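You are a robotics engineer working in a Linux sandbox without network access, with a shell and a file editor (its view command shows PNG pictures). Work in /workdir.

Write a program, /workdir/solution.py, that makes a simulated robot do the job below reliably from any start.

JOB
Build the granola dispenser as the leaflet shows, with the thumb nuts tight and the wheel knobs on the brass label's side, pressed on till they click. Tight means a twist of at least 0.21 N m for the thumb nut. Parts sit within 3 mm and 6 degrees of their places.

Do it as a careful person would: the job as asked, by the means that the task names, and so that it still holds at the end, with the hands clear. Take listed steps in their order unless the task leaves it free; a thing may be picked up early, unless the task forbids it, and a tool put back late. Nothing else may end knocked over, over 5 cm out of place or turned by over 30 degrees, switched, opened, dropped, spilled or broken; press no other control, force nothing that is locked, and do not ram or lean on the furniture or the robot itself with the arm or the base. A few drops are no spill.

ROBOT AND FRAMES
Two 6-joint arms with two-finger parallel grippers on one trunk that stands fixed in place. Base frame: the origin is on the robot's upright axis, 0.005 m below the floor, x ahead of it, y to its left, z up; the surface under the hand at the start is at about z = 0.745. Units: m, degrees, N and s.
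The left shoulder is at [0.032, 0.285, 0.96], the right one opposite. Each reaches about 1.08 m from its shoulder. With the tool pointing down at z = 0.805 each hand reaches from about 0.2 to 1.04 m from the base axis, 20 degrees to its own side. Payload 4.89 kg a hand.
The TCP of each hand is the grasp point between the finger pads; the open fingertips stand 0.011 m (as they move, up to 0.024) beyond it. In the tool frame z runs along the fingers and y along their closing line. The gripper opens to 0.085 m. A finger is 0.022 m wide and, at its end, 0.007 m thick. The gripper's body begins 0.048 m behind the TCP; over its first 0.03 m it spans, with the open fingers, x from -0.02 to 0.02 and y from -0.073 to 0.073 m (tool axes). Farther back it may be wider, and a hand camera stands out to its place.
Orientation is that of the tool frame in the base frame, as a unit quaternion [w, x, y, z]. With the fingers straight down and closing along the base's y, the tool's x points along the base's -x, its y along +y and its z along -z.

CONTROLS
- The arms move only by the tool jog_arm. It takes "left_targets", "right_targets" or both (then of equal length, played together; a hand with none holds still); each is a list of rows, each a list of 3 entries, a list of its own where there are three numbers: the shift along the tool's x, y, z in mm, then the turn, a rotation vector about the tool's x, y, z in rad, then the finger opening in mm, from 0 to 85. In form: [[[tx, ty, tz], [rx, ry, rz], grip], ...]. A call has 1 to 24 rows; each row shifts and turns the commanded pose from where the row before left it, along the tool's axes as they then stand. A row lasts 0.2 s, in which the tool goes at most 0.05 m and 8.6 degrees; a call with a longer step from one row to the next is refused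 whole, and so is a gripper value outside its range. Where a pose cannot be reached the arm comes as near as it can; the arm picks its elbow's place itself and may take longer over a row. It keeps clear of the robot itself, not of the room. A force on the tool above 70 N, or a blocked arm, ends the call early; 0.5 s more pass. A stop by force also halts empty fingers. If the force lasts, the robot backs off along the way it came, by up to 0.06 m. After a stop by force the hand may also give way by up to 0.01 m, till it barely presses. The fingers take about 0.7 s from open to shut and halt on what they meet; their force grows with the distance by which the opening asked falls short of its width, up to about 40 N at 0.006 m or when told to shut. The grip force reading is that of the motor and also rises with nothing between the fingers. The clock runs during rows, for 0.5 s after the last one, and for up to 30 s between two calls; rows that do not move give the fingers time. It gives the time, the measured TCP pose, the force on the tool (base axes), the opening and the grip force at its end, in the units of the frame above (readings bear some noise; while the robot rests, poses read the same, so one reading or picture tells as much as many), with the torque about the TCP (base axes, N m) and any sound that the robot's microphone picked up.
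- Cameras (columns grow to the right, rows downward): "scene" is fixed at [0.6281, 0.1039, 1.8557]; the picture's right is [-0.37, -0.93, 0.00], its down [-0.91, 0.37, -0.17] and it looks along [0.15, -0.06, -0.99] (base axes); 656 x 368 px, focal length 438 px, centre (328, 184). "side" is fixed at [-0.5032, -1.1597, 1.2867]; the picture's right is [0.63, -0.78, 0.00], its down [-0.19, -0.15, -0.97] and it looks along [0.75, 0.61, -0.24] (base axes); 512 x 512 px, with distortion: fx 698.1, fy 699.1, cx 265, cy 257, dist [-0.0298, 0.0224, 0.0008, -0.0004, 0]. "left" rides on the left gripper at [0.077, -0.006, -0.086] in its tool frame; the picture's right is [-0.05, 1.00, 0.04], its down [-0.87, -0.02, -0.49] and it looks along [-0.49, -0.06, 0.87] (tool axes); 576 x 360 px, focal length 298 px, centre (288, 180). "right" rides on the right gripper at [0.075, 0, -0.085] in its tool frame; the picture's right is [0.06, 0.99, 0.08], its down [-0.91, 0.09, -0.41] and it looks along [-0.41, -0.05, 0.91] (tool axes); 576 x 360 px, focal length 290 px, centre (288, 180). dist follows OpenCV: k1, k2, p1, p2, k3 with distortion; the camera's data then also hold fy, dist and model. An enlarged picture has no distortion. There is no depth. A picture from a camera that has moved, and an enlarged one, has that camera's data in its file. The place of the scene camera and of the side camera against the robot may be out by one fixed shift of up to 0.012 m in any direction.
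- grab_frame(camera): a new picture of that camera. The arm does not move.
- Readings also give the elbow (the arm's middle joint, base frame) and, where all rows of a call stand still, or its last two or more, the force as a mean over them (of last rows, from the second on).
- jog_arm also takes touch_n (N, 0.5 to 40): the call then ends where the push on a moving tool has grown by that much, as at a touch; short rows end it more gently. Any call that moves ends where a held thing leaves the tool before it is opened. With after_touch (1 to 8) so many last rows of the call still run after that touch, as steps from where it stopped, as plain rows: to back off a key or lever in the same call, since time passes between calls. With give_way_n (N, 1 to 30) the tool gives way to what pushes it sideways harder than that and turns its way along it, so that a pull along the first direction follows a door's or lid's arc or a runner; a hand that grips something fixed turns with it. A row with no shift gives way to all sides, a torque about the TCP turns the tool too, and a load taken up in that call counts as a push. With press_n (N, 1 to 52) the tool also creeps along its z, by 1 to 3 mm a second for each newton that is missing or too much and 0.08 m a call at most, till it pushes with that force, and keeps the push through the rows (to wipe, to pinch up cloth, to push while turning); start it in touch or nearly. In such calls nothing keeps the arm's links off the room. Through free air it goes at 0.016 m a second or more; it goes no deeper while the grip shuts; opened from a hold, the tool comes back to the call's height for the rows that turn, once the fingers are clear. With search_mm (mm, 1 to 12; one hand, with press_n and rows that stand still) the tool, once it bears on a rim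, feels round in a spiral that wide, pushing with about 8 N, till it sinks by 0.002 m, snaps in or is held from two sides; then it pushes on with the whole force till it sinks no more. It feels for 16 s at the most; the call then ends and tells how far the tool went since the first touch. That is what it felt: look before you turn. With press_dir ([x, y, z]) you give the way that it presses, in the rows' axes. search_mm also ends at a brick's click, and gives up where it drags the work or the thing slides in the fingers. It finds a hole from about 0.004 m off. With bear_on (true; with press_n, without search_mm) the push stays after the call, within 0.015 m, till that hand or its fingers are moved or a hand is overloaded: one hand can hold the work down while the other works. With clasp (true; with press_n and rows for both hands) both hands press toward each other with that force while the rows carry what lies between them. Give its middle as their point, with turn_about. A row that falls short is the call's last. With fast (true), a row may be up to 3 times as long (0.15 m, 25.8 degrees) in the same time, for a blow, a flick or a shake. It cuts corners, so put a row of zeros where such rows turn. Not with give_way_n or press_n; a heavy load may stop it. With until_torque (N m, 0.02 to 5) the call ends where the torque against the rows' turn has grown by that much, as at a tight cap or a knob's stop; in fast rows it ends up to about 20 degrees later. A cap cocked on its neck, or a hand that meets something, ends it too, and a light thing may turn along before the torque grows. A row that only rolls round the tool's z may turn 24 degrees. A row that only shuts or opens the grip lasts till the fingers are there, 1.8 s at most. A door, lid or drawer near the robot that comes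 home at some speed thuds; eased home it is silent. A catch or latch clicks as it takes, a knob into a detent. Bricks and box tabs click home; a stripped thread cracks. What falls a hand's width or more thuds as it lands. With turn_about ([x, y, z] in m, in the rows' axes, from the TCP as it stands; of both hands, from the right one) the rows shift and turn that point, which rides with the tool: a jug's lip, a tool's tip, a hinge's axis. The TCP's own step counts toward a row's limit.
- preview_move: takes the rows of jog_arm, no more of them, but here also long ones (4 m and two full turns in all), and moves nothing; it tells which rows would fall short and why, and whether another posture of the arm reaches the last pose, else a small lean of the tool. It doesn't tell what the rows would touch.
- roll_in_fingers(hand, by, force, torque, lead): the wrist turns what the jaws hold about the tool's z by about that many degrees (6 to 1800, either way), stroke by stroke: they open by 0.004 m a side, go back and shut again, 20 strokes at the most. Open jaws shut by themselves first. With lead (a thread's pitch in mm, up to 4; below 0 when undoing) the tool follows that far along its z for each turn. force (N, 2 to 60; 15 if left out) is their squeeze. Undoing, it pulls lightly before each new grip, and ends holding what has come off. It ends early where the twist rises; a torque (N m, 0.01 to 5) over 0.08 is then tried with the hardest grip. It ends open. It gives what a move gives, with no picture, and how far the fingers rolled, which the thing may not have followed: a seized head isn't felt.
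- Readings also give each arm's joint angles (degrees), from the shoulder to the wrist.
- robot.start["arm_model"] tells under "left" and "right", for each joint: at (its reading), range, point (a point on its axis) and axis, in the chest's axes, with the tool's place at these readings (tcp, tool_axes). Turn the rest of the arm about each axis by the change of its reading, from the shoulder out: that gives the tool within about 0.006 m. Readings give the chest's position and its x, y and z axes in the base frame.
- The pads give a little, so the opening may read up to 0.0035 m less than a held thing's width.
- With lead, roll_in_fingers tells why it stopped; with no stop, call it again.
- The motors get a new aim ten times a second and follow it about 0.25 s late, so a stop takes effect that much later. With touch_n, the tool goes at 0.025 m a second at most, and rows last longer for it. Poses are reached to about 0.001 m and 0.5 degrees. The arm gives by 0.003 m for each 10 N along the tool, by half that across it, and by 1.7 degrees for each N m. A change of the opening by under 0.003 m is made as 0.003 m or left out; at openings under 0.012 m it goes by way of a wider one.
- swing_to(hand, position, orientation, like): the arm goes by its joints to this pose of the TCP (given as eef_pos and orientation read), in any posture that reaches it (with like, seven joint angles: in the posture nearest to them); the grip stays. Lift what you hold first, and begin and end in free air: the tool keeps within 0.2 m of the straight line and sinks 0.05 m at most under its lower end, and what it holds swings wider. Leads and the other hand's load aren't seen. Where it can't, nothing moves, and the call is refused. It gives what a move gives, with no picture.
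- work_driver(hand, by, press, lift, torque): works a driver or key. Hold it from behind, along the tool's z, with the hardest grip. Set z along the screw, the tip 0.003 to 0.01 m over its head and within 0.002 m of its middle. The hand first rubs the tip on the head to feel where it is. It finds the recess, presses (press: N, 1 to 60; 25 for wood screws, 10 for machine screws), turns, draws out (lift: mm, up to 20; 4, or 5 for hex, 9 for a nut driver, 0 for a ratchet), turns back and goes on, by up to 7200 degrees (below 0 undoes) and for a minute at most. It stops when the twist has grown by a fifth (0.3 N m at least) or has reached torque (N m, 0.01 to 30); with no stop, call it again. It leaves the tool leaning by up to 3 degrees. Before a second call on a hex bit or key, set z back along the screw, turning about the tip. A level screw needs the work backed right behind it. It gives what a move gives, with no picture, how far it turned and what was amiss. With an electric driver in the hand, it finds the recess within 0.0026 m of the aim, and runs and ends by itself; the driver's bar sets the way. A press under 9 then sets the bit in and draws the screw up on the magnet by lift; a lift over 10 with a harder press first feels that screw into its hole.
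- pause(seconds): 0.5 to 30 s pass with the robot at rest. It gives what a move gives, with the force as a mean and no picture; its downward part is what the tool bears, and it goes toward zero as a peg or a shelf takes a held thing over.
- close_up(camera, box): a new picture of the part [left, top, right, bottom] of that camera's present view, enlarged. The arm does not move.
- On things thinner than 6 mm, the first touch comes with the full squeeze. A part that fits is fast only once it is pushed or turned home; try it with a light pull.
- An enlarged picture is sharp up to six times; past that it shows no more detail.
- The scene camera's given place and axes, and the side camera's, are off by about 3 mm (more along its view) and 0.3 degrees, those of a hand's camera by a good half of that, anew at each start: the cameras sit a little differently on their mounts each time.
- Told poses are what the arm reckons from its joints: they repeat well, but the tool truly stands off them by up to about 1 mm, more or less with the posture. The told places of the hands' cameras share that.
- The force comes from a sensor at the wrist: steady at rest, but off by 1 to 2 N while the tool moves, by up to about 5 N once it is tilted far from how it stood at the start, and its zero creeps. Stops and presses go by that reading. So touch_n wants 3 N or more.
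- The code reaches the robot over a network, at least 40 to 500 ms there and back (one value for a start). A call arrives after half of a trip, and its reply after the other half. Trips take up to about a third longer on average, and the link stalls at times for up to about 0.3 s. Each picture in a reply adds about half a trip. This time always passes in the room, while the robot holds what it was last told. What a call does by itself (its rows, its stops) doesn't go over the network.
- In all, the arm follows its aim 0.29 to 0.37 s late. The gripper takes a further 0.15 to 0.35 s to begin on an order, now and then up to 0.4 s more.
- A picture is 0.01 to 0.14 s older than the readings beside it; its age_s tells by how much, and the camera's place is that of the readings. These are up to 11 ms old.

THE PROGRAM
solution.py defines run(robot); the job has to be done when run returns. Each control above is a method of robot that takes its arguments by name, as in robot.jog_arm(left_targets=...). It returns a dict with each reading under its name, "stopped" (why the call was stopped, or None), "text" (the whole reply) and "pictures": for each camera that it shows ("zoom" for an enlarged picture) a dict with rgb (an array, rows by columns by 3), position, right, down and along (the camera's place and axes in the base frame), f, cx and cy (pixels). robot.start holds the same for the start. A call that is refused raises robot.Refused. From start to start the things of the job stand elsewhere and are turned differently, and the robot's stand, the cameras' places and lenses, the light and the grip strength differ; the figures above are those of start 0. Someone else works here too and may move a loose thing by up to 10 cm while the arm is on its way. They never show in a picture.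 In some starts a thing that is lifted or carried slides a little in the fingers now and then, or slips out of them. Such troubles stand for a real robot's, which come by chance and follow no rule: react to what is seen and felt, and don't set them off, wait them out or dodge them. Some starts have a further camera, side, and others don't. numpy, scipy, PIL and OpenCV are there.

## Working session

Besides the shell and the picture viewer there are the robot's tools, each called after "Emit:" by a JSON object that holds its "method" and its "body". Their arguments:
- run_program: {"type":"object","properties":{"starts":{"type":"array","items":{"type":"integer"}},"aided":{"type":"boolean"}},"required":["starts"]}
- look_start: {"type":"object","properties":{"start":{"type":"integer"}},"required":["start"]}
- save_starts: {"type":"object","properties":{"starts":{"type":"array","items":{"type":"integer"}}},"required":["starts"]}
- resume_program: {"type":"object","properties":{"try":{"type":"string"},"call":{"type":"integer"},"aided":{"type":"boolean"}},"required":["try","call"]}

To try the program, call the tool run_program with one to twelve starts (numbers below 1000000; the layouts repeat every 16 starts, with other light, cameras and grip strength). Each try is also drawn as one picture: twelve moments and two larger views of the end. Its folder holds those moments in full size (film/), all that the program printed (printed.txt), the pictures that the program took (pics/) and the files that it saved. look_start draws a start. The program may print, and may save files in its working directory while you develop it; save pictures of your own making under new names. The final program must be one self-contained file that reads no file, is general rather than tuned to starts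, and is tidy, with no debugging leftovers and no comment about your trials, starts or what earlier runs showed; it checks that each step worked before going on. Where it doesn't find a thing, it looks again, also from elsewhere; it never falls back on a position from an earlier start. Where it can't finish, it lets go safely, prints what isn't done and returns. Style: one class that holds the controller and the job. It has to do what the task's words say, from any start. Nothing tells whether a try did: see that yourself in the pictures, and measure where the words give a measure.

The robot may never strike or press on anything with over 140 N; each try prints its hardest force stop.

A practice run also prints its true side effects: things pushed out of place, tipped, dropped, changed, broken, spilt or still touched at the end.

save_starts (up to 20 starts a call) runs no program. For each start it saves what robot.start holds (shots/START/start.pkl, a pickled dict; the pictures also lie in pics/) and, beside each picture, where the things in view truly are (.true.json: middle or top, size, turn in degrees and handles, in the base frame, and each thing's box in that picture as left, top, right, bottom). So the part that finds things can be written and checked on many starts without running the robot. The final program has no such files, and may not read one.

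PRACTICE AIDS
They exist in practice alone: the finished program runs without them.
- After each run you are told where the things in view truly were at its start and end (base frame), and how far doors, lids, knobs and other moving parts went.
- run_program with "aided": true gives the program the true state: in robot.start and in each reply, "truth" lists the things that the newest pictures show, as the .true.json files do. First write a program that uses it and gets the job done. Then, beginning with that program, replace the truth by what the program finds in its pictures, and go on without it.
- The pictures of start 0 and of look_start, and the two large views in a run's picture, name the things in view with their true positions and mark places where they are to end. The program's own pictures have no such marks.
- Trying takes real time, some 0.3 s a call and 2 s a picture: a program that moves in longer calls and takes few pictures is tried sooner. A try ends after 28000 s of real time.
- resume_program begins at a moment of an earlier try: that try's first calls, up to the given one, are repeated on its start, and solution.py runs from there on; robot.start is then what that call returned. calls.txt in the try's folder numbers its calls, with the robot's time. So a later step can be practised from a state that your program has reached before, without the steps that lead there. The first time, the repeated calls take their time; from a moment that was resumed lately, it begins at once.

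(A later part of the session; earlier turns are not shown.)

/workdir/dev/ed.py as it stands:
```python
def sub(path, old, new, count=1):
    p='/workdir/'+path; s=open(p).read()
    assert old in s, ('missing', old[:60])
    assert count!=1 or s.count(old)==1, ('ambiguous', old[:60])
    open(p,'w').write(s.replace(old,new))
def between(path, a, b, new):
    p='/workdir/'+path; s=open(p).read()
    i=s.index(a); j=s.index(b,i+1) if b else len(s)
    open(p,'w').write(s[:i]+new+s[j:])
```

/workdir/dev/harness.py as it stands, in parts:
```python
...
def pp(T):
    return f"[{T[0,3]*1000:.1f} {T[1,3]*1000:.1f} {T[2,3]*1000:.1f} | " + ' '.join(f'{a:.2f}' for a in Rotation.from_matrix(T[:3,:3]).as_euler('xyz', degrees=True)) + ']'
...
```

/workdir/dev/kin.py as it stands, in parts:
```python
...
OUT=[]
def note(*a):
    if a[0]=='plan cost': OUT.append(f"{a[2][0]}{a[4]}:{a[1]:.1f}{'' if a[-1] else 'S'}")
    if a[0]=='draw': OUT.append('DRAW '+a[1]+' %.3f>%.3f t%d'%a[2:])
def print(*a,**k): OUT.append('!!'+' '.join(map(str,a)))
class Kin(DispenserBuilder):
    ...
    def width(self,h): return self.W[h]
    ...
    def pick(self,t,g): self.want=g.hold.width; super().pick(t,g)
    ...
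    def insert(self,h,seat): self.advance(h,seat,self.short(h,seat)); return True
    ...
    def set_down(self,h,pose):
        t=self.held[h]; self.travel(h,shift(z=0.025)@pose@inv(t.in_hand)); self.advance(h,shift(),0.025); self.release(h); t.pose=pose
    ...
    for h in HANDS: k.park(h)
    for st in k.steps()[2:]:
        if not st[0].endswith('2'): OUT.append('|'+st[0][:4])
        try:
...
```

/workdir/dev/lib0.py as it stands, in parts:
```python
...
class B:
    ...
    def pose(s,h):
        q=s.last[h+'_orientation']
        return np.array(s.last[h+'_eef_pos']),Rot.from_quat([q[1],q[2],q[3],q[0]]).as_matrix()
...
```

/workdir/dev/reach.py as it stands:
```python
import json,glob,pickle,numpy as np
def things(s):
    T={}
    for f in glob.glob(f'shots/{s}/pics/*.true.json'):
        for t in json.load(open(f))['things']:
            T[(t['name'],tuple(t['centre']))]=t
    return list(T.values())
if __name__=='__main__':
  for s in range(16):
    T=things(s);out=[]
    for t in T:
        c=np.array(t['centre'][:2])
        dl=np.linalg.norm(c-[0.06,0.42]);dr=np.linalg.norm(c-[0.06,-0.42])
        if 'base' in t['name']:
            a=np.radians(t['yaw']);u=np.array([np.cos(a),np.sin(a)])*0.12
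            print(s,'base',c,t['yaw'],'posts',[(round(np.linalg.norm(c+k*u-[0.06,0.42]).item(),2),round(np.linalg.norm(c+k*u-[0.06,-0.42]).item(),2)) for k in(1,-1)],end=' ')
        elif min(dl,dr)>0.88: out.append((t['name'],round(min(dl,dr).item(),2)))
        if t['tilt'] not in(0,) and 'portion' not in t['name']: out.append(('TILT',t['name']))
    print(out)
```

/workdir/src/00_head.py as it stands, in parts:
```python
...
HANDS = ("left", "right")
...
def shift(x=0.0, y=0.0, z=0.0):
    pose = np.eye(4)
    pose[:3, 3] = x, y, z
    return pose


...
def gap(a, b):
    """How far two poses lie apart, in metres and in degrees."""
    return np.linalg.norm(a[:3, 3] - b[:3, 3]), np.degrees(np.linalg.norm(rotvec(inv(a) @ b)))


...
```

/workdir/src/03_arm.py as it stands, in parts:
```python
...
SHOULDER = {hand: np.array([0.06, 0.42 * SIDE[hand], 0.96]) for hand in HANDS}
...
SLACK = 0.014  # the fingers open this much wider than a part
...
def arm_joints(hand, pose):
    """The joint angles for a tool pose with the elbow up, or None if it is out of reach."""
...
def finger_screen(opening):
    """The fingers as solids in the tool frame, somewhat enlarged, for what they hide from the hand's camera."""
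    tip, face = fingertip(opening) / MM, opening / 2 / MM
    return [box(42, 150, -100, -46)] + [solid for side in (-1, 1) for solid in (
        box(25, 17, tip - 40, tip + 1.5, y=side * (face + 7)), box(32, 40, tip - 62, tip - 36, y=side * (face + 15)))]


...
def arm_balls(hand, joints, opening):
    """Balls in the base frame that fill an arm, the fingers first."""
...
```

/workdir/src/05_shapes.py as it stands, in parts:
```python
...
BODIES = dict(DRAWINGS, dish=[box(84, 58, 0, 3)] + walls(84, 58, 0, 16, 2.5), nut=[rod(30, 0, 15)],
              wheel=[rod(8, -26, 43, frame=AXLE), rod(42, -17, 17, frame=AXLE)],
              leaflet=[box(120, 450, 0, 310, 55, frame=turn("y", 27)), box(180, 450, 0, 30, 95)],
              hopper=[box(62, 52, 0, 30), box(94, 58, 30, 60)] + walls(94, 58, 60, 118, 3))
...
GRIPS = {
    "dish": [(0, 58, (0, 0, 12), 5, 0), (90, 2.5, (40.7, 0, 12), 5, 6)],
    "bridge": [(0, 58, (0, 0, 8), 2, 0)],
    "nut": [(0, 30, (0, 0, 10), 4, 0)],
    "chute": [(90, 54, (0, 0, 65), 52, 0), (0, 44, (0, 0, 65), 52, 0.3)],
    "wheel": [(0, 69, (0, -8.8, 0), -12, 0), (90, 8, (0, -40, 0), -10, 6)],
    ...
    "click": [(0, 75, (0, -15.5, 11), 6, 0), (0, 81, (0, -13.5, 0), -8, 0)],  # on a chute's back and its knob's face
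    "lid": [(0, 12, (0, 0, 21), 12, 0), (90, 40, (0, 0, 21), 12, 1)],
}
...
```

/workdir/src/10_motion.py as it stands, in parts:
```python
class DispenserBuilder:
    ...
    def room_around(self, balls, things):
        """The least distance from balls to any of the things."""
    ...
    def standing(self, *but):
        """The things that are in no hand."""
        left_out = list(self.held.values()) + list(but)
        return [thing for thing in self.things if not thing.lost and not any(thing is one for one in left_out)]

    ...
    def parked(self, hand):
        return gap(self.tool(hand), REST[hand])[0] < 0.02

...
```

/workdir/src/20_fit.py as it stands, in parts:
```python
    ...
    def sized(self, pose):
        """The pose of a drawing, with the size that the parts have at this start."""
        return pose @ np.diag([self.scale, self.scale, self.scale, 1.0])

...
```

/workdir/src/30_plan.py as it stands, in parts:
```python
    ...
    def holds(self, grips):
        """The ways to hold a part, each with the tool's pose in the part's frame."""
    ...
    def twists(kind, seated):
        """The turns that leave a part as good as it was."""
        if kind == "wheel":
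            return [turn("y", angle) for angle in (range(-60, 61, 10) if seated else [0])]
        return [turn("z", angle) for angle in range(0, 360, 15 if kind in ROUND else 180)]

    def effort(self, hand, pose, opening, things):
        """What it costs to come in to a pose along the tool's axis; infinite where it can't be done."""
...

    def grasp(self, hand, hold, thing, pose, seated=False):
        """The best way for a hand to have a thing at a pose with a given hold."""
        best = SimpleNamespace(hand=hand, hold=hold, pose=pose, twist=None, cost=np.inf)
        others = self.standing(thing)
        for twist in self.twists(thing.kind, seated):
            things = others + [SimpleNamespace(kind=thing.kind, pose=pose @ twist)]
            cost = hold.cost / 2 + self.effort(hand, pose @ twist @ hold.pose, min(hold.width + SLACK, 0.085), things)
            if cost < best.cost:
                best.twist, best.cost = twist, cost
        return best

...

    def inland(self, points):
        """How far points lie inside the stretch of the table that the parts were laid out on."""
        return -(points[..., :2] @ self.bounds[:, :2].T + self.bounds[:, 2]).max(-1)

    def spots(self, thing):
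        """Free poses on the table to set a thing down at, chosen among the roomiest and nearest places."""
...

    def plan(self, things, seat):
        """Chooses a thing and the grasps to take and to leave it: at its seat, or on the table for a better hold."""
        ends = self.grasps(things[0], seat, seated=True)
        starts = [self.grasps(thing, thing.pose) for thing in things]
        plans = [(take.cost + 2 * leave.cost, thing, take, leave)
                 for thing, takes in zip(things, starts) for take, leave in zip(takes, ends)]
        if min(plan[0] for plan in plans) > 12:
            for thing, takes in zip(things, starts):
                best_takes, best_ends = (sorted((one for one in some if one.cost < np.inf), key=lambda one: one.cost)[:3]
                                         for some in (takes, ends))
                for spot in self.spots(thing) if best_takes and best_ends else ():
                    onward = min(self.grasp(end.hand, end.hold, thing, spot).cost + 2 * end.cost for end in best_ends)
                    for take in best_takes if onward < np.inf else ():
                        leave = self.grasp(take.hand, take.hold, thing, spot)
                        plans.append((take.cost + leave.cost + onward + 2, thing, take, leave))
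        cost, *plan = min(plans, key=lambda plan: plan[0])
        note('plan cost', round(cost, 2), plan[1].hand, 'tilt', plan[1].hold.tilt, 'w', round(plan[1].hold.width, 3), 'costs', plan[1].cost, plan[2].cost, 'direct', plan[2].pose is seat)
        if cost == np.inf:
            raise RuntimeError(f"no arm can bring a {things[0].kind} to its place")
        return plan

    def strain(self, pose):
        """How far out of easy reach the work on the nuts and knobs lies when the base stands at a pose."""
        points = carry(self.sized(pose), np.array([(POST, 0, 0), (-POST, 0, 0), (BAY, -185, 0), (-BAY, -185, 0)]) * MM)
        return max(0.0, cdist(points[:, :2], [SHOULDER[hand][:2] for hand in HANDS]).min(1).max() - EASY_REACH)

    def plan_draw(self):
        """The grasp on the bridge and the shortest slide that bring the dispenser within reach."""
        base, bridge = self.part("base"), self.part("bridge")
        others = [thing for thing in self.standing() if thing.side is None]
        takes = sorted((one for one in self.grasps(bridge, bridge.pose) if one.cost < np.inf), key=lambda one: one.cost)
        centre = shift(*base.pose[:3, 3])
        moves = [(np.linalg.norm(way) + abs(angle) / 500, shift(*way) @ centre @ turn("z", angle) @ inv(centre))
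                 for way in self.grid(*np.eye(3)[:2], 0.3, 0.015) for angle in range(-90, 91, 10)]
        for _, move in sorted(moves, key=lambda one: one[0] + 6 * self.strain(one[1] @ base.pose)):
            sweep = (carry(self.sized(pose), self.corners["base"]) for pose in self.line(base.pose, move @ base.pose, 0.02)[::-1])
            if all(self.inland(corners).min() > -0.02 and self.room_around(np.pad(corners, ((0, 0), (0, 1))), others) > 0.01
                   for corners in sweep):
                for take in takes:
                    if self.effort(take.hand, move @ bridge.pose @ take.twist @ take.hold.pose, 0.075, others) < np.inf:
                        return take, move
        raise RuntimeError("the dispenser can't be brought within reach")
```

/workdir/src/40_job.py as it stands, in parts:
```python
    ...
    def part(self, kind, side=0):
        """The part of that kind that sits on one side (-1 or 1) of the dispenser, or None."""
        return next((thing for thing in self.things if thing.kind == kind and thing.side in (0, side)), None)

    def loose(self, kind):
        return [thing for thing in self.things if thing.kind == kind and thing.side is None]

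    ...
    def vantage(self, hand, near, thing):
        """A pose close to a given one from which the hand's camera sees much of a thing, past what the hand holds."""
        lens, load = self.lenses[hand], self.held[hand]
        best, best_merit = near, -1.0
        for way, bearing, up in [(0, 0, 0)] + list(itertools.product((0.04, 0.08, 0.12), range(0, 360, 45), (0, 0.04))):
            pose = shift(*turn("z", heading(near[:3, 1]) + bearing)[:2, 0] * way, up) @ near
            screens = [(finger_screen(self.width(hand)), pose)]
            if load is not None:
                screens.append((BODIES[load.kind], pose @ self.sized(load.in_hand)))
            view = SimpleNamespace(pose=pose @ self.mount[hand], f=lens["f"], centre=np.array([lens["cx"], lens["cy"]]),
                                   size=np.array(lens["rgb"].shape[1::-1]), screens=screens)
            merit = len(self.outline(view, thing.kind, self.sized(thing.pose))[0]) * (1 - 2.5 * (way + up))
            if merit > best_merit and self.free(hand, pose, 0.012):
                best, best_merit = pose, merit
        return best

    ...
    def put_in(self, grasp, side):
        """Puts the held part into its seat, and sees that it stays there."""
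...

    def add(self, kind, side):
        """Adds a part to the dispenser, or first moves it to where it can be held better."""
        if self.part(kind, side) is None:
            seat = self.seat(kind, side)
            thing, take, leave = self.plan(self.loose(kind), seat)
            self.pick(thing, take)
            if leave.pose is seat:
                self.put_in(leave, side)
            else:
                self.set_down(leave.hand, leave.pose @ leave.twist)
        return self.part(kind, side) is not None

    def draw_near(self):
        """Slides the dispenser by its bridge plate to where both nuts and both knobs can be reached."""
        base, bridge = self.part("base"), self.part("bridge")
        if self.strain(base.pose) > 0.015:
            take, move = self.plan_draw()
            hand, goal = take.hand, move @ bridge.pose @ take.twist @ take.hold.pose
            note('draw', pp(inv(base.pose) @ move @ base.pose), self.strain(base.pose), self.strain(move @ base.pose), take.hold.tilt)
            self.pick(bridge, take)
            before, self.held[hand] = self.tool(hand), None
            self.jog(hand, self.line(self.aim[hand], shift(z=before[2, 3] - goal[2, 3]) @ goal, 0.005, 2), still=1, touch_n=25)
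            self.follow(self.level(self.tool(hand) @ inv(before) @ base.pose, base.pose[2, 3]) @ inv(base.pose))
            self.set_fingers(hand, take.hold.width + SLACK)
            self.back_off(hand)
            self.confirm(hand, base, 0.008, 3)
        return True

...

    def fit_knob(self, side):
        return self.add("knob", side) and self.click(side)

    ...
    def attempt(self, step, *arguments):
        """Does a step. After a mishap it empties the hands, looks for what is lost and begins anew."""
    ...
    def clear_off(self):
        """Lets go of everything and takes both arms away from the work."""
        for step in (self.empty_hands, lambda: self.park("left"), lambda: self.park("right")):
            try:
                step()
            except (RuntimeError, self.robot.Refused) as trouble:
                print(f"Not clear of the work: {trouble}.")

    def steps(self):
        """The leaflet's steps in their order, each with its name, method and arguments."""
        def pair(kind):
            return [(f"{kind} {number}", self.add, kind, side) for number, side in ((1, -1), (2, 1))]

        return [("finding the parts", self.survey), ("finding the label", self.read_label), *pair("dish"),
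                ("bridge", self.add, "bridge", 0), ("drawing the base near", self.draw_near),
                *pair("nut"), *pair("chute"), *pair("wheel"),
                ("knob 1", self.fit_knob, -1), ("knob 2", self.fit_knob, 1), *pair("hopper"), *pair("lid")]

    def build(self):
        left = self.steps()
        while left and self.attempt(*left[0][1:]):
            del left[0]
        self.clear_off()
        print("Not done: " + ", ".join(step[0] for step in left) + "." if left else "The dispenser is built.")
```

```bash
cd /workdir && cat > dev/k2.py <<'EOF'
__name__='x'; exec(open('/workdir/dev/kin.py').read()); print=builtins.print
for s,kind in ((12,'lid'),(7,'lid'),(15,'chute'),(0,'chute'),(10,'chute'),(13,'chute')):
    k=Kin(s)
    t=max(k.loose(kind),key=lambda t:min(np.linalg.norm(t.pose[:2,3]-SHOULDER[h][:2]) for h in HANDS))
    if kind=='lid': k.things=[x for x in k.things if x.kind in('lid','leaflet','base')]
    print(s,kind,pp(t.pose),[round(float(np.linalg.norm(t.pose[:2,3]-SHOULDER[h][:2])),3) for h in HANDS],pp(k.things[-1].pose))
    for h in HANDS:
        for hold in k.holds(GRIPS[kind]):
            for tw in k.twists(kind,False):
                P=t.pose@tw@hold.pose; js=[arm_joints(h,P@shift(z=-b)) for b in (0,.035,.08)]
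                if js[0] is None: continue
                o=min(hold.width+SLACK,.085); b=arm_balls(h,js[0],o)
                w=min((k.room_around(b,[x]),x.kind) for x in k.things)
                print('  ',h,hold.tilt,round(hold.width,3),js[0].astype(int),[j is None for j in js[1:]],'%.4f %s'%w,'%.1f'%k.effort(h,P,o,k.things))
EOF
python3 dev/k2.py | head -90
```

```text
12 lid [1016.0 -85.0 730.0 | 0.00 0.00 9.00] [1.081, 1.013] [1075.0 197.0 730.0 | -0.00 0.00 -2.19]
   right -30 0.011 [ 12  78  29 137  91   2] [False, False] 0.0029 lid 2.4
   right -38 0.011 [ 12  76  38 152  91   2] [False, False] 0.0030 lid 2.5
   right -45 0.011 [ 12  76  42 164  92   2] [False, False] 0.0030 lid 2.8
   right -52 0.011 [ 12  77  45 175  92   2] [False, False] 0.0029 lid inf
   right -60 0.011 [ 12  80  45 186  93   1] [False, False] -0.0066 base inf
7 lid [1013.0 197.0 748.0 | 0.00 0.00 -24.00] [0.979, 1.135] [942.5 485.3 748.2 | 0.00 0.00 14.62]
   left -20 0.011 [  3  73  31 123  83 -19] [False, False] 0.0027 lid 2.2
   left 20 0.011 [  3  73  31 123  83 160] [False, False] 0.0027 lid inf
   left -30 0.011 [  2  69  45 142  79 -18] [False, False] 0.0029 lid 2.3
   left 30 0.011 [  2  69  45 142  79 161] [False, False] 0.0029 lid inf
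   left 38 0.011 [  1  68  52 156  76 162] [False, False] 0.0030 lid inf
   left -38 0.011 [  1  68  52 156  76 -17] [False, False] 0.0030 lid 2.6
   left 45 0.011 [  1  68  56 167  74 163] [False, False] -0.0164 base inf
   left -45 0.011 [  1  68  56 167  74 -16] [False, False] -0.0164 base inf
   left -52 0.011 [  0  70  58 178  71 -14] [False, False] -0.0298 base inf
   left 52 0.011 [  0  70  58 178  71 165] [False, False] -0.0298 base inf
   left -60 0.011 [  0  73  58 189  69 -12] [False, False] -0.0387 base inf
   left 60 0.011 [  0  73  58 189  69 167] [False, False] -0.0387 base inf
15 chute [1038.0 -267.0 739.0 | 0.00 0.00 -10.00] [1.195, 0.99] [1084.8 265.5 738.7 | -0.00 -0.00 -0.28]
   right -20 0.044 [  2  77  19 116  94  11] [False, False] -0.0037 hopper inf
   right 20 0.044 [   2   77   19  116   94 -168] [False, False] -0.0037 hopper inf
   right -30 0.044 [  2  70  37 137  96  11] [False, False] -0.0102 hopper inf
   right 30 0.044 [   2   70   37  137   96 -168] [False, False] -0.0102 hopper inf
   right 38 0.044 [   3   69   45  152   98 -169] [False, False] -0.0144 hopper inf
   right -38 0.044 [  3  69  45 152  98  10] [False, False] -0.0144 hopper inf
   right -45 0.044 [  3  69  49 163  99   9] [False, False] -0.0171 hopper inf
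   right -52 0.044 [  3  71  51 174 100   8] [False, False] -0.0180 hopper inf
   right -60 0.044 [  4  74  51 185 102   7] [False, False] -0.0207 hopper inf
0 chute [1089.0 275.0 745.0 | 0.00 0.00 21.00] [1.039, 1.242] [1111.8 77.5 745.8 | -0.00 0.00 -12.14]
   left 38 0.041 [   4   85   10  131  105 -159] [False, False] 0.0065 chute 3.6
   left -38 0.041 [  4  85  10 131 105  20] [False, False] 0.0065 chute 3.1
   left 45 0.041 [   4   82   21  145  108 -161] [False, False] 0.0065 chute inf
   left -45 0.041 [  4  82  21 145 108  18] [False, False] 0.0065 chute 2.1
   left -52 0.041 [  5  83  24 156 110  17] [False, False] 0.0065 chute 2.0
   left 52 0.041 [   5   83   24  156  110 -162] [False, False] 0.0065 chute inf
   left -60 0.041 [  6  86  24 167 113  14] [False, False] 0.0065 chute 3.3
   left 60 0.041 [   6   86   24  167  113 -165] [False, False] 0.0065 chute inf
10 chute [1082.0 -308.0 734.0 | 0.00 0.00 63.00] [1.255, 1.028] [1016.3 365.1 734.2 | -0.00 0.00 3.24]
   right 38 0.051 [   3   83   16  133  108 -155] [False, False] 0.0065 chute 2.9
   right -38 0.051 [  3  83  16 133 108  24] [False, False] 0.0065 chute 2.5
   right 45 0.051 [   3   82   23  146  111 -157] [False, False] 0.0065 chute 2.3
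   right -45 0.051 [  3  82  23 146 111  22] [False, False] 0.0065 chute 1.9
   right -52 0.051 [  4  83  26 156 114  20] [False, False] 0.0065 chute 1.9
   right 52 0.051 [   4   83   26  156  114 -159] [False, False] 0.0065 chute 2.3
   right -60 0.051 [  5  86  24 166 117  17] [False, False] 0.0065 chute 2.5
   right 60 0.051 [   5   86   24  166  117 -162] [False, False] 0.0065 chute inf
13 chute [1072.0 -110.0 739.0 | 0.00 0.00 37.00] [1.142, 1.058] [986.4 523.8 739.2 | 0.00 0.00 10.62]
   right 45 0.042 [  4  84  18 142  67 155] [False, False] 0.0065 chute 2.9
   right -45 0.042 [  4  84  18 142  67 -24] [False, False] 0.0065 chute 2.5
   right -52 0.042 [  3  83  23 154  64 -21] [False, False] 0.0065 chute 2.2
   right 52 0.042 [  3  83  23 154  64 158] [False, False] 0.0065 chute 2.6
   right -60 0.042 [  3  86  24 165  61 -18] [False, False] 0.0065 chute 2.5
   right 60 0.042 [  3  86  24 165  61 161] [False, False] 0.0065 chute inf
```

```bash
cd /workdir && python3 - <<'EOF'
import sys; sys.path.insert(0,'dev')
from ed import *
between('src/30_plan.py','    def grasp(self','    def inland','''    def grasp(self, hand, hold, thing, pose, others, seated=False):
        """The best way for a hand to have a thing at a pose with a given hold, among other things."""
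        best = SimpleNamespace(hand=hand, hold=hold, pose=pose, twist=None, cost=np.inf)
        if seated and (hold.cost >= 6 or thing.kind == "nut" and hold.tilt):
            return best
        for twist in self.twists(thing.kind, seated):
            things = others + [SimpleNamespace(kind=thing.kind, pose=pose @ twist)]
            cost = hold.cost / 2 + self.effort(hand, pose @ twist @ hold.pose, min(hold.width + SLACK, 0.085), things)
            if cost < best.cost:
                best.twist, best.cost = twist, cost
        best.cost += 0.4 * self.parked(hand)
        return best

    def grasps(self, thing, pose, others, seated=False):
        """One grasp for each hand and hold, always in the same order."""
        for hold, hand in itertools.product(self.holds(GRIPS[thing.kind]), HANDS):
            yield self.grasp(hand, hold, thing, pose, others, seated)

    def reachable(self, thing, others):
        return any(grasp.cost < 6 for grasp in self.grasps(thing, thing.pose, others))

    @staticmethod
    def cheapest(grasps, count=3):
        return sorted((grasp for grasp in grasps if grasp.cost < np.inf), key=lambda grasp: grasp.cost)[:count]

''')
between('src/30_plan.py','    def plan(self','    def strain','''    def detours(self, thing, ends=None):
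        """Plans that move a thing to where it can be taken for one of the given grasps, or else from straight above."""
        others = self.standing(thing)
        takes = self.cheapest(self.grasps(thing, thing.pose, others))
        if ends is None:
            ends = [SimpleNamespace(hand=hand, hold=next(self.holds(GRIPS[thing.kind])), cost=0) for hand in HANDS]
        for spot in self.spots(thing) if takes and ends else ():
            onward = min(self.grasp(end.hand, end.hold, thing, spot, others).cost + 2 * end.cost for end in ends)
            for take in takes if onward < np.inf else ():
                leave = self.grasp(take.hand, take.hold, thing, spot, others)
                yield SimpleNamespace(thing=thing, take=take, leave=leave, cost=take.cost + leave.cost + onward + 2)

    def plan(self, things, seat):
        """Chooses a thing and the grasps to take and to leave it.

        That is one of the given things, to its seat or to a better place on the table, or a thing that bars the way.
        """
        ends = list(self.grasps(things[0], seat, self.standing(), seated=True))
        plans = [SimpleNamespace(thing=thing, take=take, leave=leave, cost=take.cost + 2 * leave.cost) for thing in things
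                 for take, leave in zip(self.grasps(thing, thing.pose, self.standing(thing)), ends)]
        if min(plan.cost for plan in plans) > 7:
            plans += [plan for thing in things for plan in self.detours(thing, self.cheapest(ends))]
        if not self.cheapest(plans):
            for other in (one for one in self.standing(*things) if one.side is None and one.kind in GRIPS):
                if any(self.reachable(thing, self.standing(thing, other)) for thing in things) and self.cheapest(
                        self.grasps(things[0], seat, self.standing(other), seated=True)):
                    plans += [plan for plan in self.detours(other) if gap(plan.leave.pose, other.pose)[0] > 0.1]
        for plan in self.cheapest(plans):
            note('plan cost', round(plan.cost, 2), plan.take.hand, 'tilt', plan.take.hold.tilt, 'w', round(plan.take.hold.width, 3), plan.thing.kind, 'direct', plan.leave.pose is seat)
            return plan
        raise RuntimeError(f"no arm can bring a {things[0].kind} to its place")

''')
sub('src/30_plan.py','''sorted((one for one in self.grasps(bridge, bridge.pose) if one.cost < np.inf), key=lambda one: one.cost)''','''self.cheapest(self.grasps(bridge, bridge.pose, self.standing(bridge)), 8)''')
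between('src/40_job.py','    def add(self','    def draw_near','''    def move_over(self, plan):
        self.pick(plan.thing, plan.take)
        self.set_down(plan.take.hand, plan.leave.pose @ plan.leave.twist)

    def fetch_from_behind(self, kind):
        """Fetches forward the parts that those of a kind would bar the way to, once they are in their places."""
        coming = [SimpleNamespace(kind=kind, pose=self.seat(kind, side)) for side in (-1, 1)]
        for thing in (thing for thing in self.things if thing.side is None and thing.kind in GRIPS):
            if not self.reachable(thing, self.standing(thing) + coming) and self.reachable(thing, self.standing(thing)):
                for plan in self.cheapest(self.detours(thing), 1):
                    note('plan cost', round(plan.cost, 2), plan.take.hand, 'tilt', plan.take.hold.tilt, thing.kind, False)
                    self.move_over(plan)
        return True

    def side(self, number):
        """The side of the dispenser that gets the first or the second part of a pair: the farther one comes first."""
        return (1 if self.part("base").pose[0, 0] > 0 else -1) * (1 if number == 1 else -1)

    def add(self, kind, side):
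        """Adds a part to the dispenser, or first makes a move on the table that helps toward that."""
        if self.part(kind, side) is None:
            seat = self.seat(kind, side)
            plan = self.plan(self.loose(kind), seat)
            if plan.leave.pose is seat:
                self.pick(plan.thing, plan.take)
                self.put_in(plan.leave, side)
            else:
                self.move_over(plan)
        return self.part(kind, side) is not None

''')
between('src/40_job.py','    def side(self','    def add(self','')
between('src/40_job.py','    def steps(self',None,'''    def steps(self):
        """The leaflet's steps in their order, each with its name, method and arguments. The farther side comes first."""
        far = 1 if self.part("base").pose[0, 0] > 0 else -1

        def pair(kind, method=self.add):
            return [(f"first {kind}", method, kind, far), (f"second {kind}", method, kind, -far)]

        return [*pair("dish"), ("bridge", self.add, "bridge", 0), ("drawing the base near", self.draw_near), *pair("nut"),
                ("making ready for the chutes", self.fetch_from_behind, "chute"), *pair("chute"),
                *pair("wheel"), *pair("knob", self.fit_knob),
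                ("making ready for the hoppers", self.fetch_from_behind, "hopper"), *pair("hopper"), *pair("lid")]

    def build(self):
        left = [("the whole job, as the parts or the label weren't found",)]
        if self.attempt(self.survey) and self.attempt(self.read_label):
            left = self.steps()
            while left and self.attempt(*left[0][1:]):
                del left[0]
        self.clear_off()
        print("Not done: " + ", ".join(step[0] for step in left) + "." if left else "The dispenser is built.")
''')
sub('src/40_job.py','''    def fit_knob(self, side):
        return self.add("knob", side)''','''    def fit_knob(self, kind, side):
        return self.add(kind, side)''')
sub('src/40_job.py','''            screens = [(finger_screen(self.width(hand)), pose)]
''','''            screens = mounted + [(finger_screen(self.width(hand)), pose)]
''')
sub('src/40_job.py','''        best, best_merit = near, -1.0
''','''        mounted = [(BODIES[one.kind], self.sized(one.pose)) for one in self.standing(thing) if one.side is not None]
        best, best_merit = near, -1.0
''')
sub('src/05_shapes.py','(0, 12, (0, 0, 21), 12, 0), (90, 40, (0, 0, 21), 12, 1)','(0, 12, (0, 0, 21), 13, 0), (90, 40, (0, 0, 21), 13, 1)')
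sub('dev/kin.py','k.steps()[2:]','k.steps()')
sub('dev/kin.py',"""if not st[0].endswith('2'): OUT.append('|'+st[0][:4])""","""if not st[0].startswith('sec'): OUT.append('|'+st[0].replace('first ','')[:2])""")
EOF
cat > dev/kall.sh <<'EOF'
cd /workdir; export OMP_NUM_THREADS=1; (timeout 570 python3 dev/kin.py "range(0,16,2)" > /tmp/k0 2>&1 & timeout 570 python3 dev/kin.py "range(1,16,2)" > /tmp/k1 2>&1; wait); cat /tmp/k0 /tmp/k1 | sort -n | sed 's/ 0.0 | 0.00 0.00//; s/|ma |/|/g'
EOF
bash dev/kall.sh
```

```text
0 |di r-10:1.6 r0:0.5 |br r0:0.4 |dr DRAW [94.6 54.5 10.00] 0.103>0.000 t0 |nu r0:2.0 l0:3.1 |ch l-30:1.8 l-45:4.8 |wh l0:0.6 l0:0.4 |kn l60:3.3 r60:4.9 |ho r0:0.4 l-45:6.2 |li r-20:5.5 r-20:5.0 rows 1463 t 18
1 |di r-20:2.4 l-10:3.9S r0:2.1 |br r-10:0.7 |dr DRAW [-6.7 -32.9 10.00] 0.056>0.001 t-10 |nu l0:3.4 r0:2.8 |ch r-10:0.5 l-30:3.7 |wh l0:0.9 r0:2.0 |kn r60:2.9 r60:3.2 |ho l-38:4.2 r-45:8.3 |li r-20:3.4 l-30:5.0 rows 1773 t 22
2 |di l0:1.7 l0:0.8 |br l10:2.0 |dr DRAW [29.2 131.0 70.00] 0.193>0.000 t10 |nu l0:4.0 l-20:4.2S l0:1.8 |ch l0:0.5 l-30:1.8 |wh l0:0.2 l10:0.6 |kn l-45:3.3 l-45:4.0 |ho l0:0.5 r0:3.4S l0:1.5 |li l20:3.8 r-20:9.8S l-20:4.9 rows 1651 t 26
3 |di r-10:1.5 r-20:0.8 |br r-10:0.4 |dr DRAW [-150.0 0.0 0.00] 0.140>0.000 t-10 |nu r0:1.5 r-10:3.7S r0:1.6 |ch r-10:0.7 r0:0.7 |wh r0:0.2 r30:1.0 |kn r-45:3.4 r-45:3.4 |ho r-10:0.2 r-10:0.3 |li r20:3.6 l10:8.6S r20:4.7 rows 1478 t 22
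4 |di r0:1.8 r0:0.8 |br r0:0.8 |dr |nu r0:3.5 l0:4.6S r0:2.9 |ch r0:0.3 l-20:3.7S r0:1.4 |wh r-20:0.9 r0:0.8 |kn r60:2.8 r60:2.8 |ma r-30:2.9S |ho r-10:1.0 r-10:0.8 |li r-20:3.4 r-30:6.6 rows 1674 t 25
5 |di l-10:1.7 r-20:15.1S l10:2.1 |br l0:0.5 |dr DRAW [0.3 -33.5 0.00] 0.029>0.000 t0 |nu r0:2.8 l0:2.8 |ch l-10:0.5 r-20:3.4 |wh r0:0.8 l0:1.9 |kn l60:3.4 r60:4.0 |ho l-20:2.3 l-20:9.2S l0:0.6 |li l-30:4.1 r-20:4.3 rows 1865 t 24
6 |di l-20:5.1 r-20:2.1 |br r-30:1.7 |dr DRAW [184.8 -62.3 0.00] 0.192>0.000 t-30 |nu l0:3.1 l0:1.8 |ch l0:0.7 r0:1.6 |wh r0:0.6 l0:1.5 |kn l-45:3.5 r60:6.7 |ho l0:1.3 r-30:10.7S r-10:0.7 |li r-20:5.0 l10:5.2 rows 1720 t 22
7 |di l0:1.8 l-20:2.7 |br l0:0.6 |dr |nu l0:2.4 l0:1.8 |ch l0:0.4 r-38:3.7 |wh r0:1.7 l0:2.0 |kn l60:3.2 l38:4.0 |ho l-10:0.8 r-52:7.2S l0:1.7 |li l-20:3.6 FAIL no arm can bring a lid to its place rows 1387 t 20
8 |di l-10:2.0 r20:3.2 |br l0:1.8 |dr DRAW [-0.0 0.0 -10.00] 0.017>0.000 t0 |nu l0:5.2S r0:3.2 l0:3.2 |ch l-10:0.5 r-20:1.9 |wh r0:0.9 l-10:2.1 |kn r60:4.2 r60:3.0 |ho r-30:2.3 l-10:1.9 |li l-20:3.8 r-20:5.2 rows 1752 t 26
9 |di l-20:1.9 r-10:3.7S l-20:1.9 |br l-10:0.5 |dr DRAW [146.7 -31.2 -0.00] 0.150>0.000 t-10 |nu l0:1.6 r0:4.4S l0:2.8 |ch l-10:0.7 l-10:0.9 |wh l0:0.4 l-30:9.4S l0:0.3 |kn l-45:3.5 l-45:3.5 |ho l0:0.3 l-10:0.5 |li l-10:3.7 l20:3.6 rows 1656 t 23
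10 |di r-10:1.9 r0:0.7 |br r-10:0.8 |dr |nu l0:3.1 r0:3.1 |ch l-10:2.5 r-45:5.2 |wh r0:0.9 r10:0.8 |kn r60:3.0 r-45:4.0 |ma r-45:7.2S |ho r-20:1.4 l-30:3.2 |li l-20:3.8 l45:8.7 rows 1564 t 23
11 |di l10:2.0 r0:2.1 |br r-20:1.3 |dr |nu l0:2.8 r0:2.9 |ma l-38:5.9S |ch l0:0.3 l-10:0.6 |wh l0:0.6 l0:0.7 |kn l60:2.8 l60:3.2 |ho l0:0.7 r-20:2.4 |li r-30:4.0 l-38:6.0 rows 1644 t 22
12 |di r0:1.3 r0:0.2 |br r10:0.5 |dr DRAW [-29.7 -4.2 0.00] 0.026>0.000 t0 |nu r0:1.9 r0:2.0 |ch r0:0.6 l-10:2.0 |wh r0:1.5 r45:1.6 |kn r60:3.3 r-45:3.9 |ma r-30:8.2S |ho r0:0.3 l-20:2.0 |li r-20:5.3 r30:4.8 rows 1487 t 22
13 |di l-10:1.5 l0:0.5 |br l-10:0.5 |dr DRAW [-129.1 39.5 -10.00] 0.160>0.006 t-10 |nu l0:2.1 r0:3.0 |ch l0:1.8 r-45:6.3 |wh l0:1.7 r-30:10.2S r0:0.4 |kn r60:3.3 l-45:4.6 |ho l0:0.4 r-20:2.0 |li l-20:5.3 r-20:5.3 rows 1787 t 22
14 |di l-10:3.2 r0:3.6S l-20:1.9 |br l-10:0.4 |dr DRAW [149.8 16.5 0.00] 0.144>0.000 t-10 |nu l0:1.6 r0:2.8 |ch r-20:1.2 l0:1.8 |wh l0:0.3 r0:2.1 |kn l60:4.7 l-45:3.5 |ho l0:0.2 r-30:11.1S r-20:1.2 |li r-30:4.2 l20:5.0 rows 1804 t 23
15 |di r0:1.8 r20:1.4 |br r0:0.7 |dr |nu l0:2.7 r0:2.8 |ch l-10:1.5 r-38:4.9S r-30:2.4 |wh r0:0.8 l10:2.5 |kn l60:3.0 l60:3.3 |ho l-20:1.9 r-20:2.4 |li r-20:3.2 l-30:4.9 rows 1675 t 23
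```

```bash
cd /workdir && ls && wc -l src/*.py dev/* && cat dev/mk.sh && cat dev/harness.py
```

```text
__pycache__
dev
pics
runs
shots
solution.py
src
start0
v
   178 src/00_head.py
    84 src/03_arm.py
    83 src/05_shapes.py
   193 src/10_motion.py
   163 src/15_look.py
    85 src/20_fit.py
   185 src/25_survey.py
   141 src/30_plan.py
   356 src/40_job.py
    13 dev/c1.py
    50 dev/dims.py
     9 dev/ed.py
    30 dev/fing.py
    20 dev/g.py
    10 dev/g1.py
    11 dev/g2.py
     9 dev/g3.py
    19 dev/g4.py
     7 dev/g5.py
    21 dev/g6.py
    29 dev/geo.py
    81 dev/harness.py
     9 dev/j1.py
    14 dev/k2.py
     1 dev/kall.sh
    59 dev/kin.py
     3 dev/lg.sh
    53 dev/lib0.py
     5 dev/mk.sh
    14 dev/mont.py
    24 dev/off.py
    18 dev/ortho.py
    19 dev/p1.py
    17 dev/p2.py
    33 dev/p3.py
    22 dev/p4.py
    35 dev/r.py
    19 dev/reach.py
    12 dev/sizes.py
    44 dev/t.py
    12 dev/tr.py
    13 dev/tri.py
  2203 total
#!/bin/bash
# usage: mk.sh script.py [checkpoint]
cd /workdir; cat src/*.py dev/harness.py > solution.py
if [ -n "$2" ]; then echo "STATE='$(cat $2)'" >> solution.py; else echo "STATE=None" >> solution.py; fi
cat $1 >> solution.py; python3 -m py_compile solution.py


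# ---- development harness ----
import pickle, time, base64, zlib, os
np.set_printoptions(precision=2, suppress=True, linewidth=170)
KINDS = {'granola dispenser base':'base','bridge plate':'bridge','crumb dish':'dish','thumb nut':'nut','granola chute':'chute','portion wheel':'wheel','wheel knob':'knob','granola hopper':'hopper','hopper lid':'lid'}
STD = ('time_s','eef_pos','orientation','ft_force','moment','gripper_width','grasp_force','joint angles','elbow','chest ','mean force','joints allow')
class Proxy:
    def __init__(s, robot, n0=0):
        s.r = robot; s.start = robot.start; s.Refused = robot.Refused; s.n = n0; s.log = open('log.txt', 'w'); s.rec = []; s.truth = None
    def __getattr__(s, name):
        def f(**kw):
            s.n += 1
            try: r = getattr(s.r, name)(**kw)
            except s.Refused as e:
                print(s.n, name, 'REFUSED', e, file=s.log, flush=True); raise
            if r.get('pictures') and r.get('truth'): s.truth = r['truth']
            hs = [h for h in HANDS if h + '_targets' in kw or kw.get('hand') == h]
            d = {k: (len(v) if k.endswith('targets') else (np.round(v, 2).tolist() if isinstance(v, (list, float)) else v)) for k, v in kw.items()}
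            extra = ' | '.join(l for l in r['text'].split('\n') if not any(k in l for k in STD))
            print(s.n, name, d, r.get('time_s', ''), *[f"{h[0]} {r[h+'_eef_pos']} F{r[h+'_ft_force']} M{r[h+'_moment']} w{r[h+'_gripper_width']} g{r[h+'_grasp_force']}" for h in hs if h + '_eef_pos' in r], extra, file=s.log, flush=True)
            return r
        return f
def pp(T):
    return f"[{T[0,3]*1000:.1f} {T[1,3]*1000:.1f} {T[2,3]*1000:.1f} | " + ' '.join(f'{a:.2f}' for a in Rotation.from_matrix(T[:3,:3]).as_euler('xyz', degrees=True)) + ']'
import builtins, warnings
warnings.filterwarnings('ignore')
LOG = [None]
def print(*a, **k):
    builtins.print(*a, **k)
    if 'file' not in k and LOG[0]: builtins.print('   #', *a, file=LOG[0], flush=True)
def note(*a):
    if LOG[0]: builtins.print('   #', *a, file=LOG[0], flush=True)
class Dev(DispenserBuilder):
    def __init__(self, robot, state=None):
        if state:
            self.__dict__.update(pickle.loads(zlib.decompress(base64.b64decode(state))))
            for l in self.lenses.values(): l['rgb'] = np.zeros(l['rgb'])
            self.robot = Proxy(robot, self.ncall)
            self.edges = {kind: creases(shape, 1.6 * MM) for kind, shape in DRAWINGS.items()}
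            self.corners = {kind: creases(shape, 7 * MM)[0] for kind, shape in BODIES.items()}
            LOG[0] = self.robot.log
        else:
            p = Proxy(robot); LOG[0] = p.log
            super().__init__(p)
        self.nfit = 0
    def checkpoint(self, tag):
        d = {k: v for k, v in self.__dict__.items() if k not in ('robot', 'edges', 'corners')}
        d['state'] = {k: v for k, v in self.state.items() if k not in ('pictures', 'truth')}
        d['lenses'] = {c: dict(l, rgb=l['rgb'].shape) for c, l in self.lenses.items()}
        d['ncall'] = self.robot.n
        open(f'ck_{self.robot.n:04d}.txt', 'wb').write(base64.b64encode(zlib.compress(pickle.dumps(d))))
        note('checkpoint', self.robot.n, tag)
    def snap(self, camera, points=None):
        v = super().snap(camera, points); v.n = self.robot.n; return v
    def fit(self, views, kind, place, spread, screens=(), reaches=(3.0, 1.5, 0.8, 0.5)):
        x, share = super().fit(views, kind, place, spread, screens, reaches)
        if len(views) > 1 or not hasattr(views[0], 'n'): return x, share
        for v in views:
            T = inv(v.pose) @ place(x); im = np.clip(v.image[:, :, ::-1], 0, 255).astype(np.uint8).copy()
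            p, a = self.outline(v, kind, v.pose @ T, screens)
            for u in self.pixels(v, carry(T, p))[::2]: cv2.circle(im, tuple((u * 16).astype(int).tolist()), 8, (255, 0, 255), -1, cv2.LINE_AA, 4)
            cv2.putText(im, f'{kind} {share:.2f}', (3, 28), 0, 0.5, (0, 255, 255), 1)
            self.nfit += 1
            cv2.imwrite(f'f_{v.n:04d}_{self.nfit:03d}_{kind}.jpg', im)
        note('fit', kind, [v.n for v in views], 'share %.2f' % share, pp(place(x)))
        return x, share
    def from_truth(self, truth):
        self.things = []
        base = [t for t in truth if 'base' in t['name']][0]
        self.table = base['foot_top_z'][0]; self.scale = base['size'][0] / 0.294
        for t in truth:
            k = KINDS[t['name']]
            P = shift(*t['centre'][:2], self.table) @ turn('z', t['yaw']) @ self.at(0, 8.8 if k == 'wheel' else 0, RESTING[k])
            self.things.append(SimpleNamespace(kind=k, pose=P, side=0 if k == 'base' else None, lost=False, in_hand=None))
    def find_true(self, thing):
        for h in HANDS: self.park(h)
        truth = self.call('grab_frame', camera='scene')['truth']
        t = min((t for t in truth if KINDS[t['name']] == thing.kind), key=lambda t: np.linalg.norm(t['centre'][:2] - thing.pose[:2, 3]))
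        print('  refound', t, 'was', pp(thing.pose))
        thing.pose = shift(*t['centre'][:2], self.table) @ turn('z', t['yaw']) @ self.at(0, 8.8 if thing.kind == 'wheel' else 0, RESTING[thing.kind]); thing.lost = False
```

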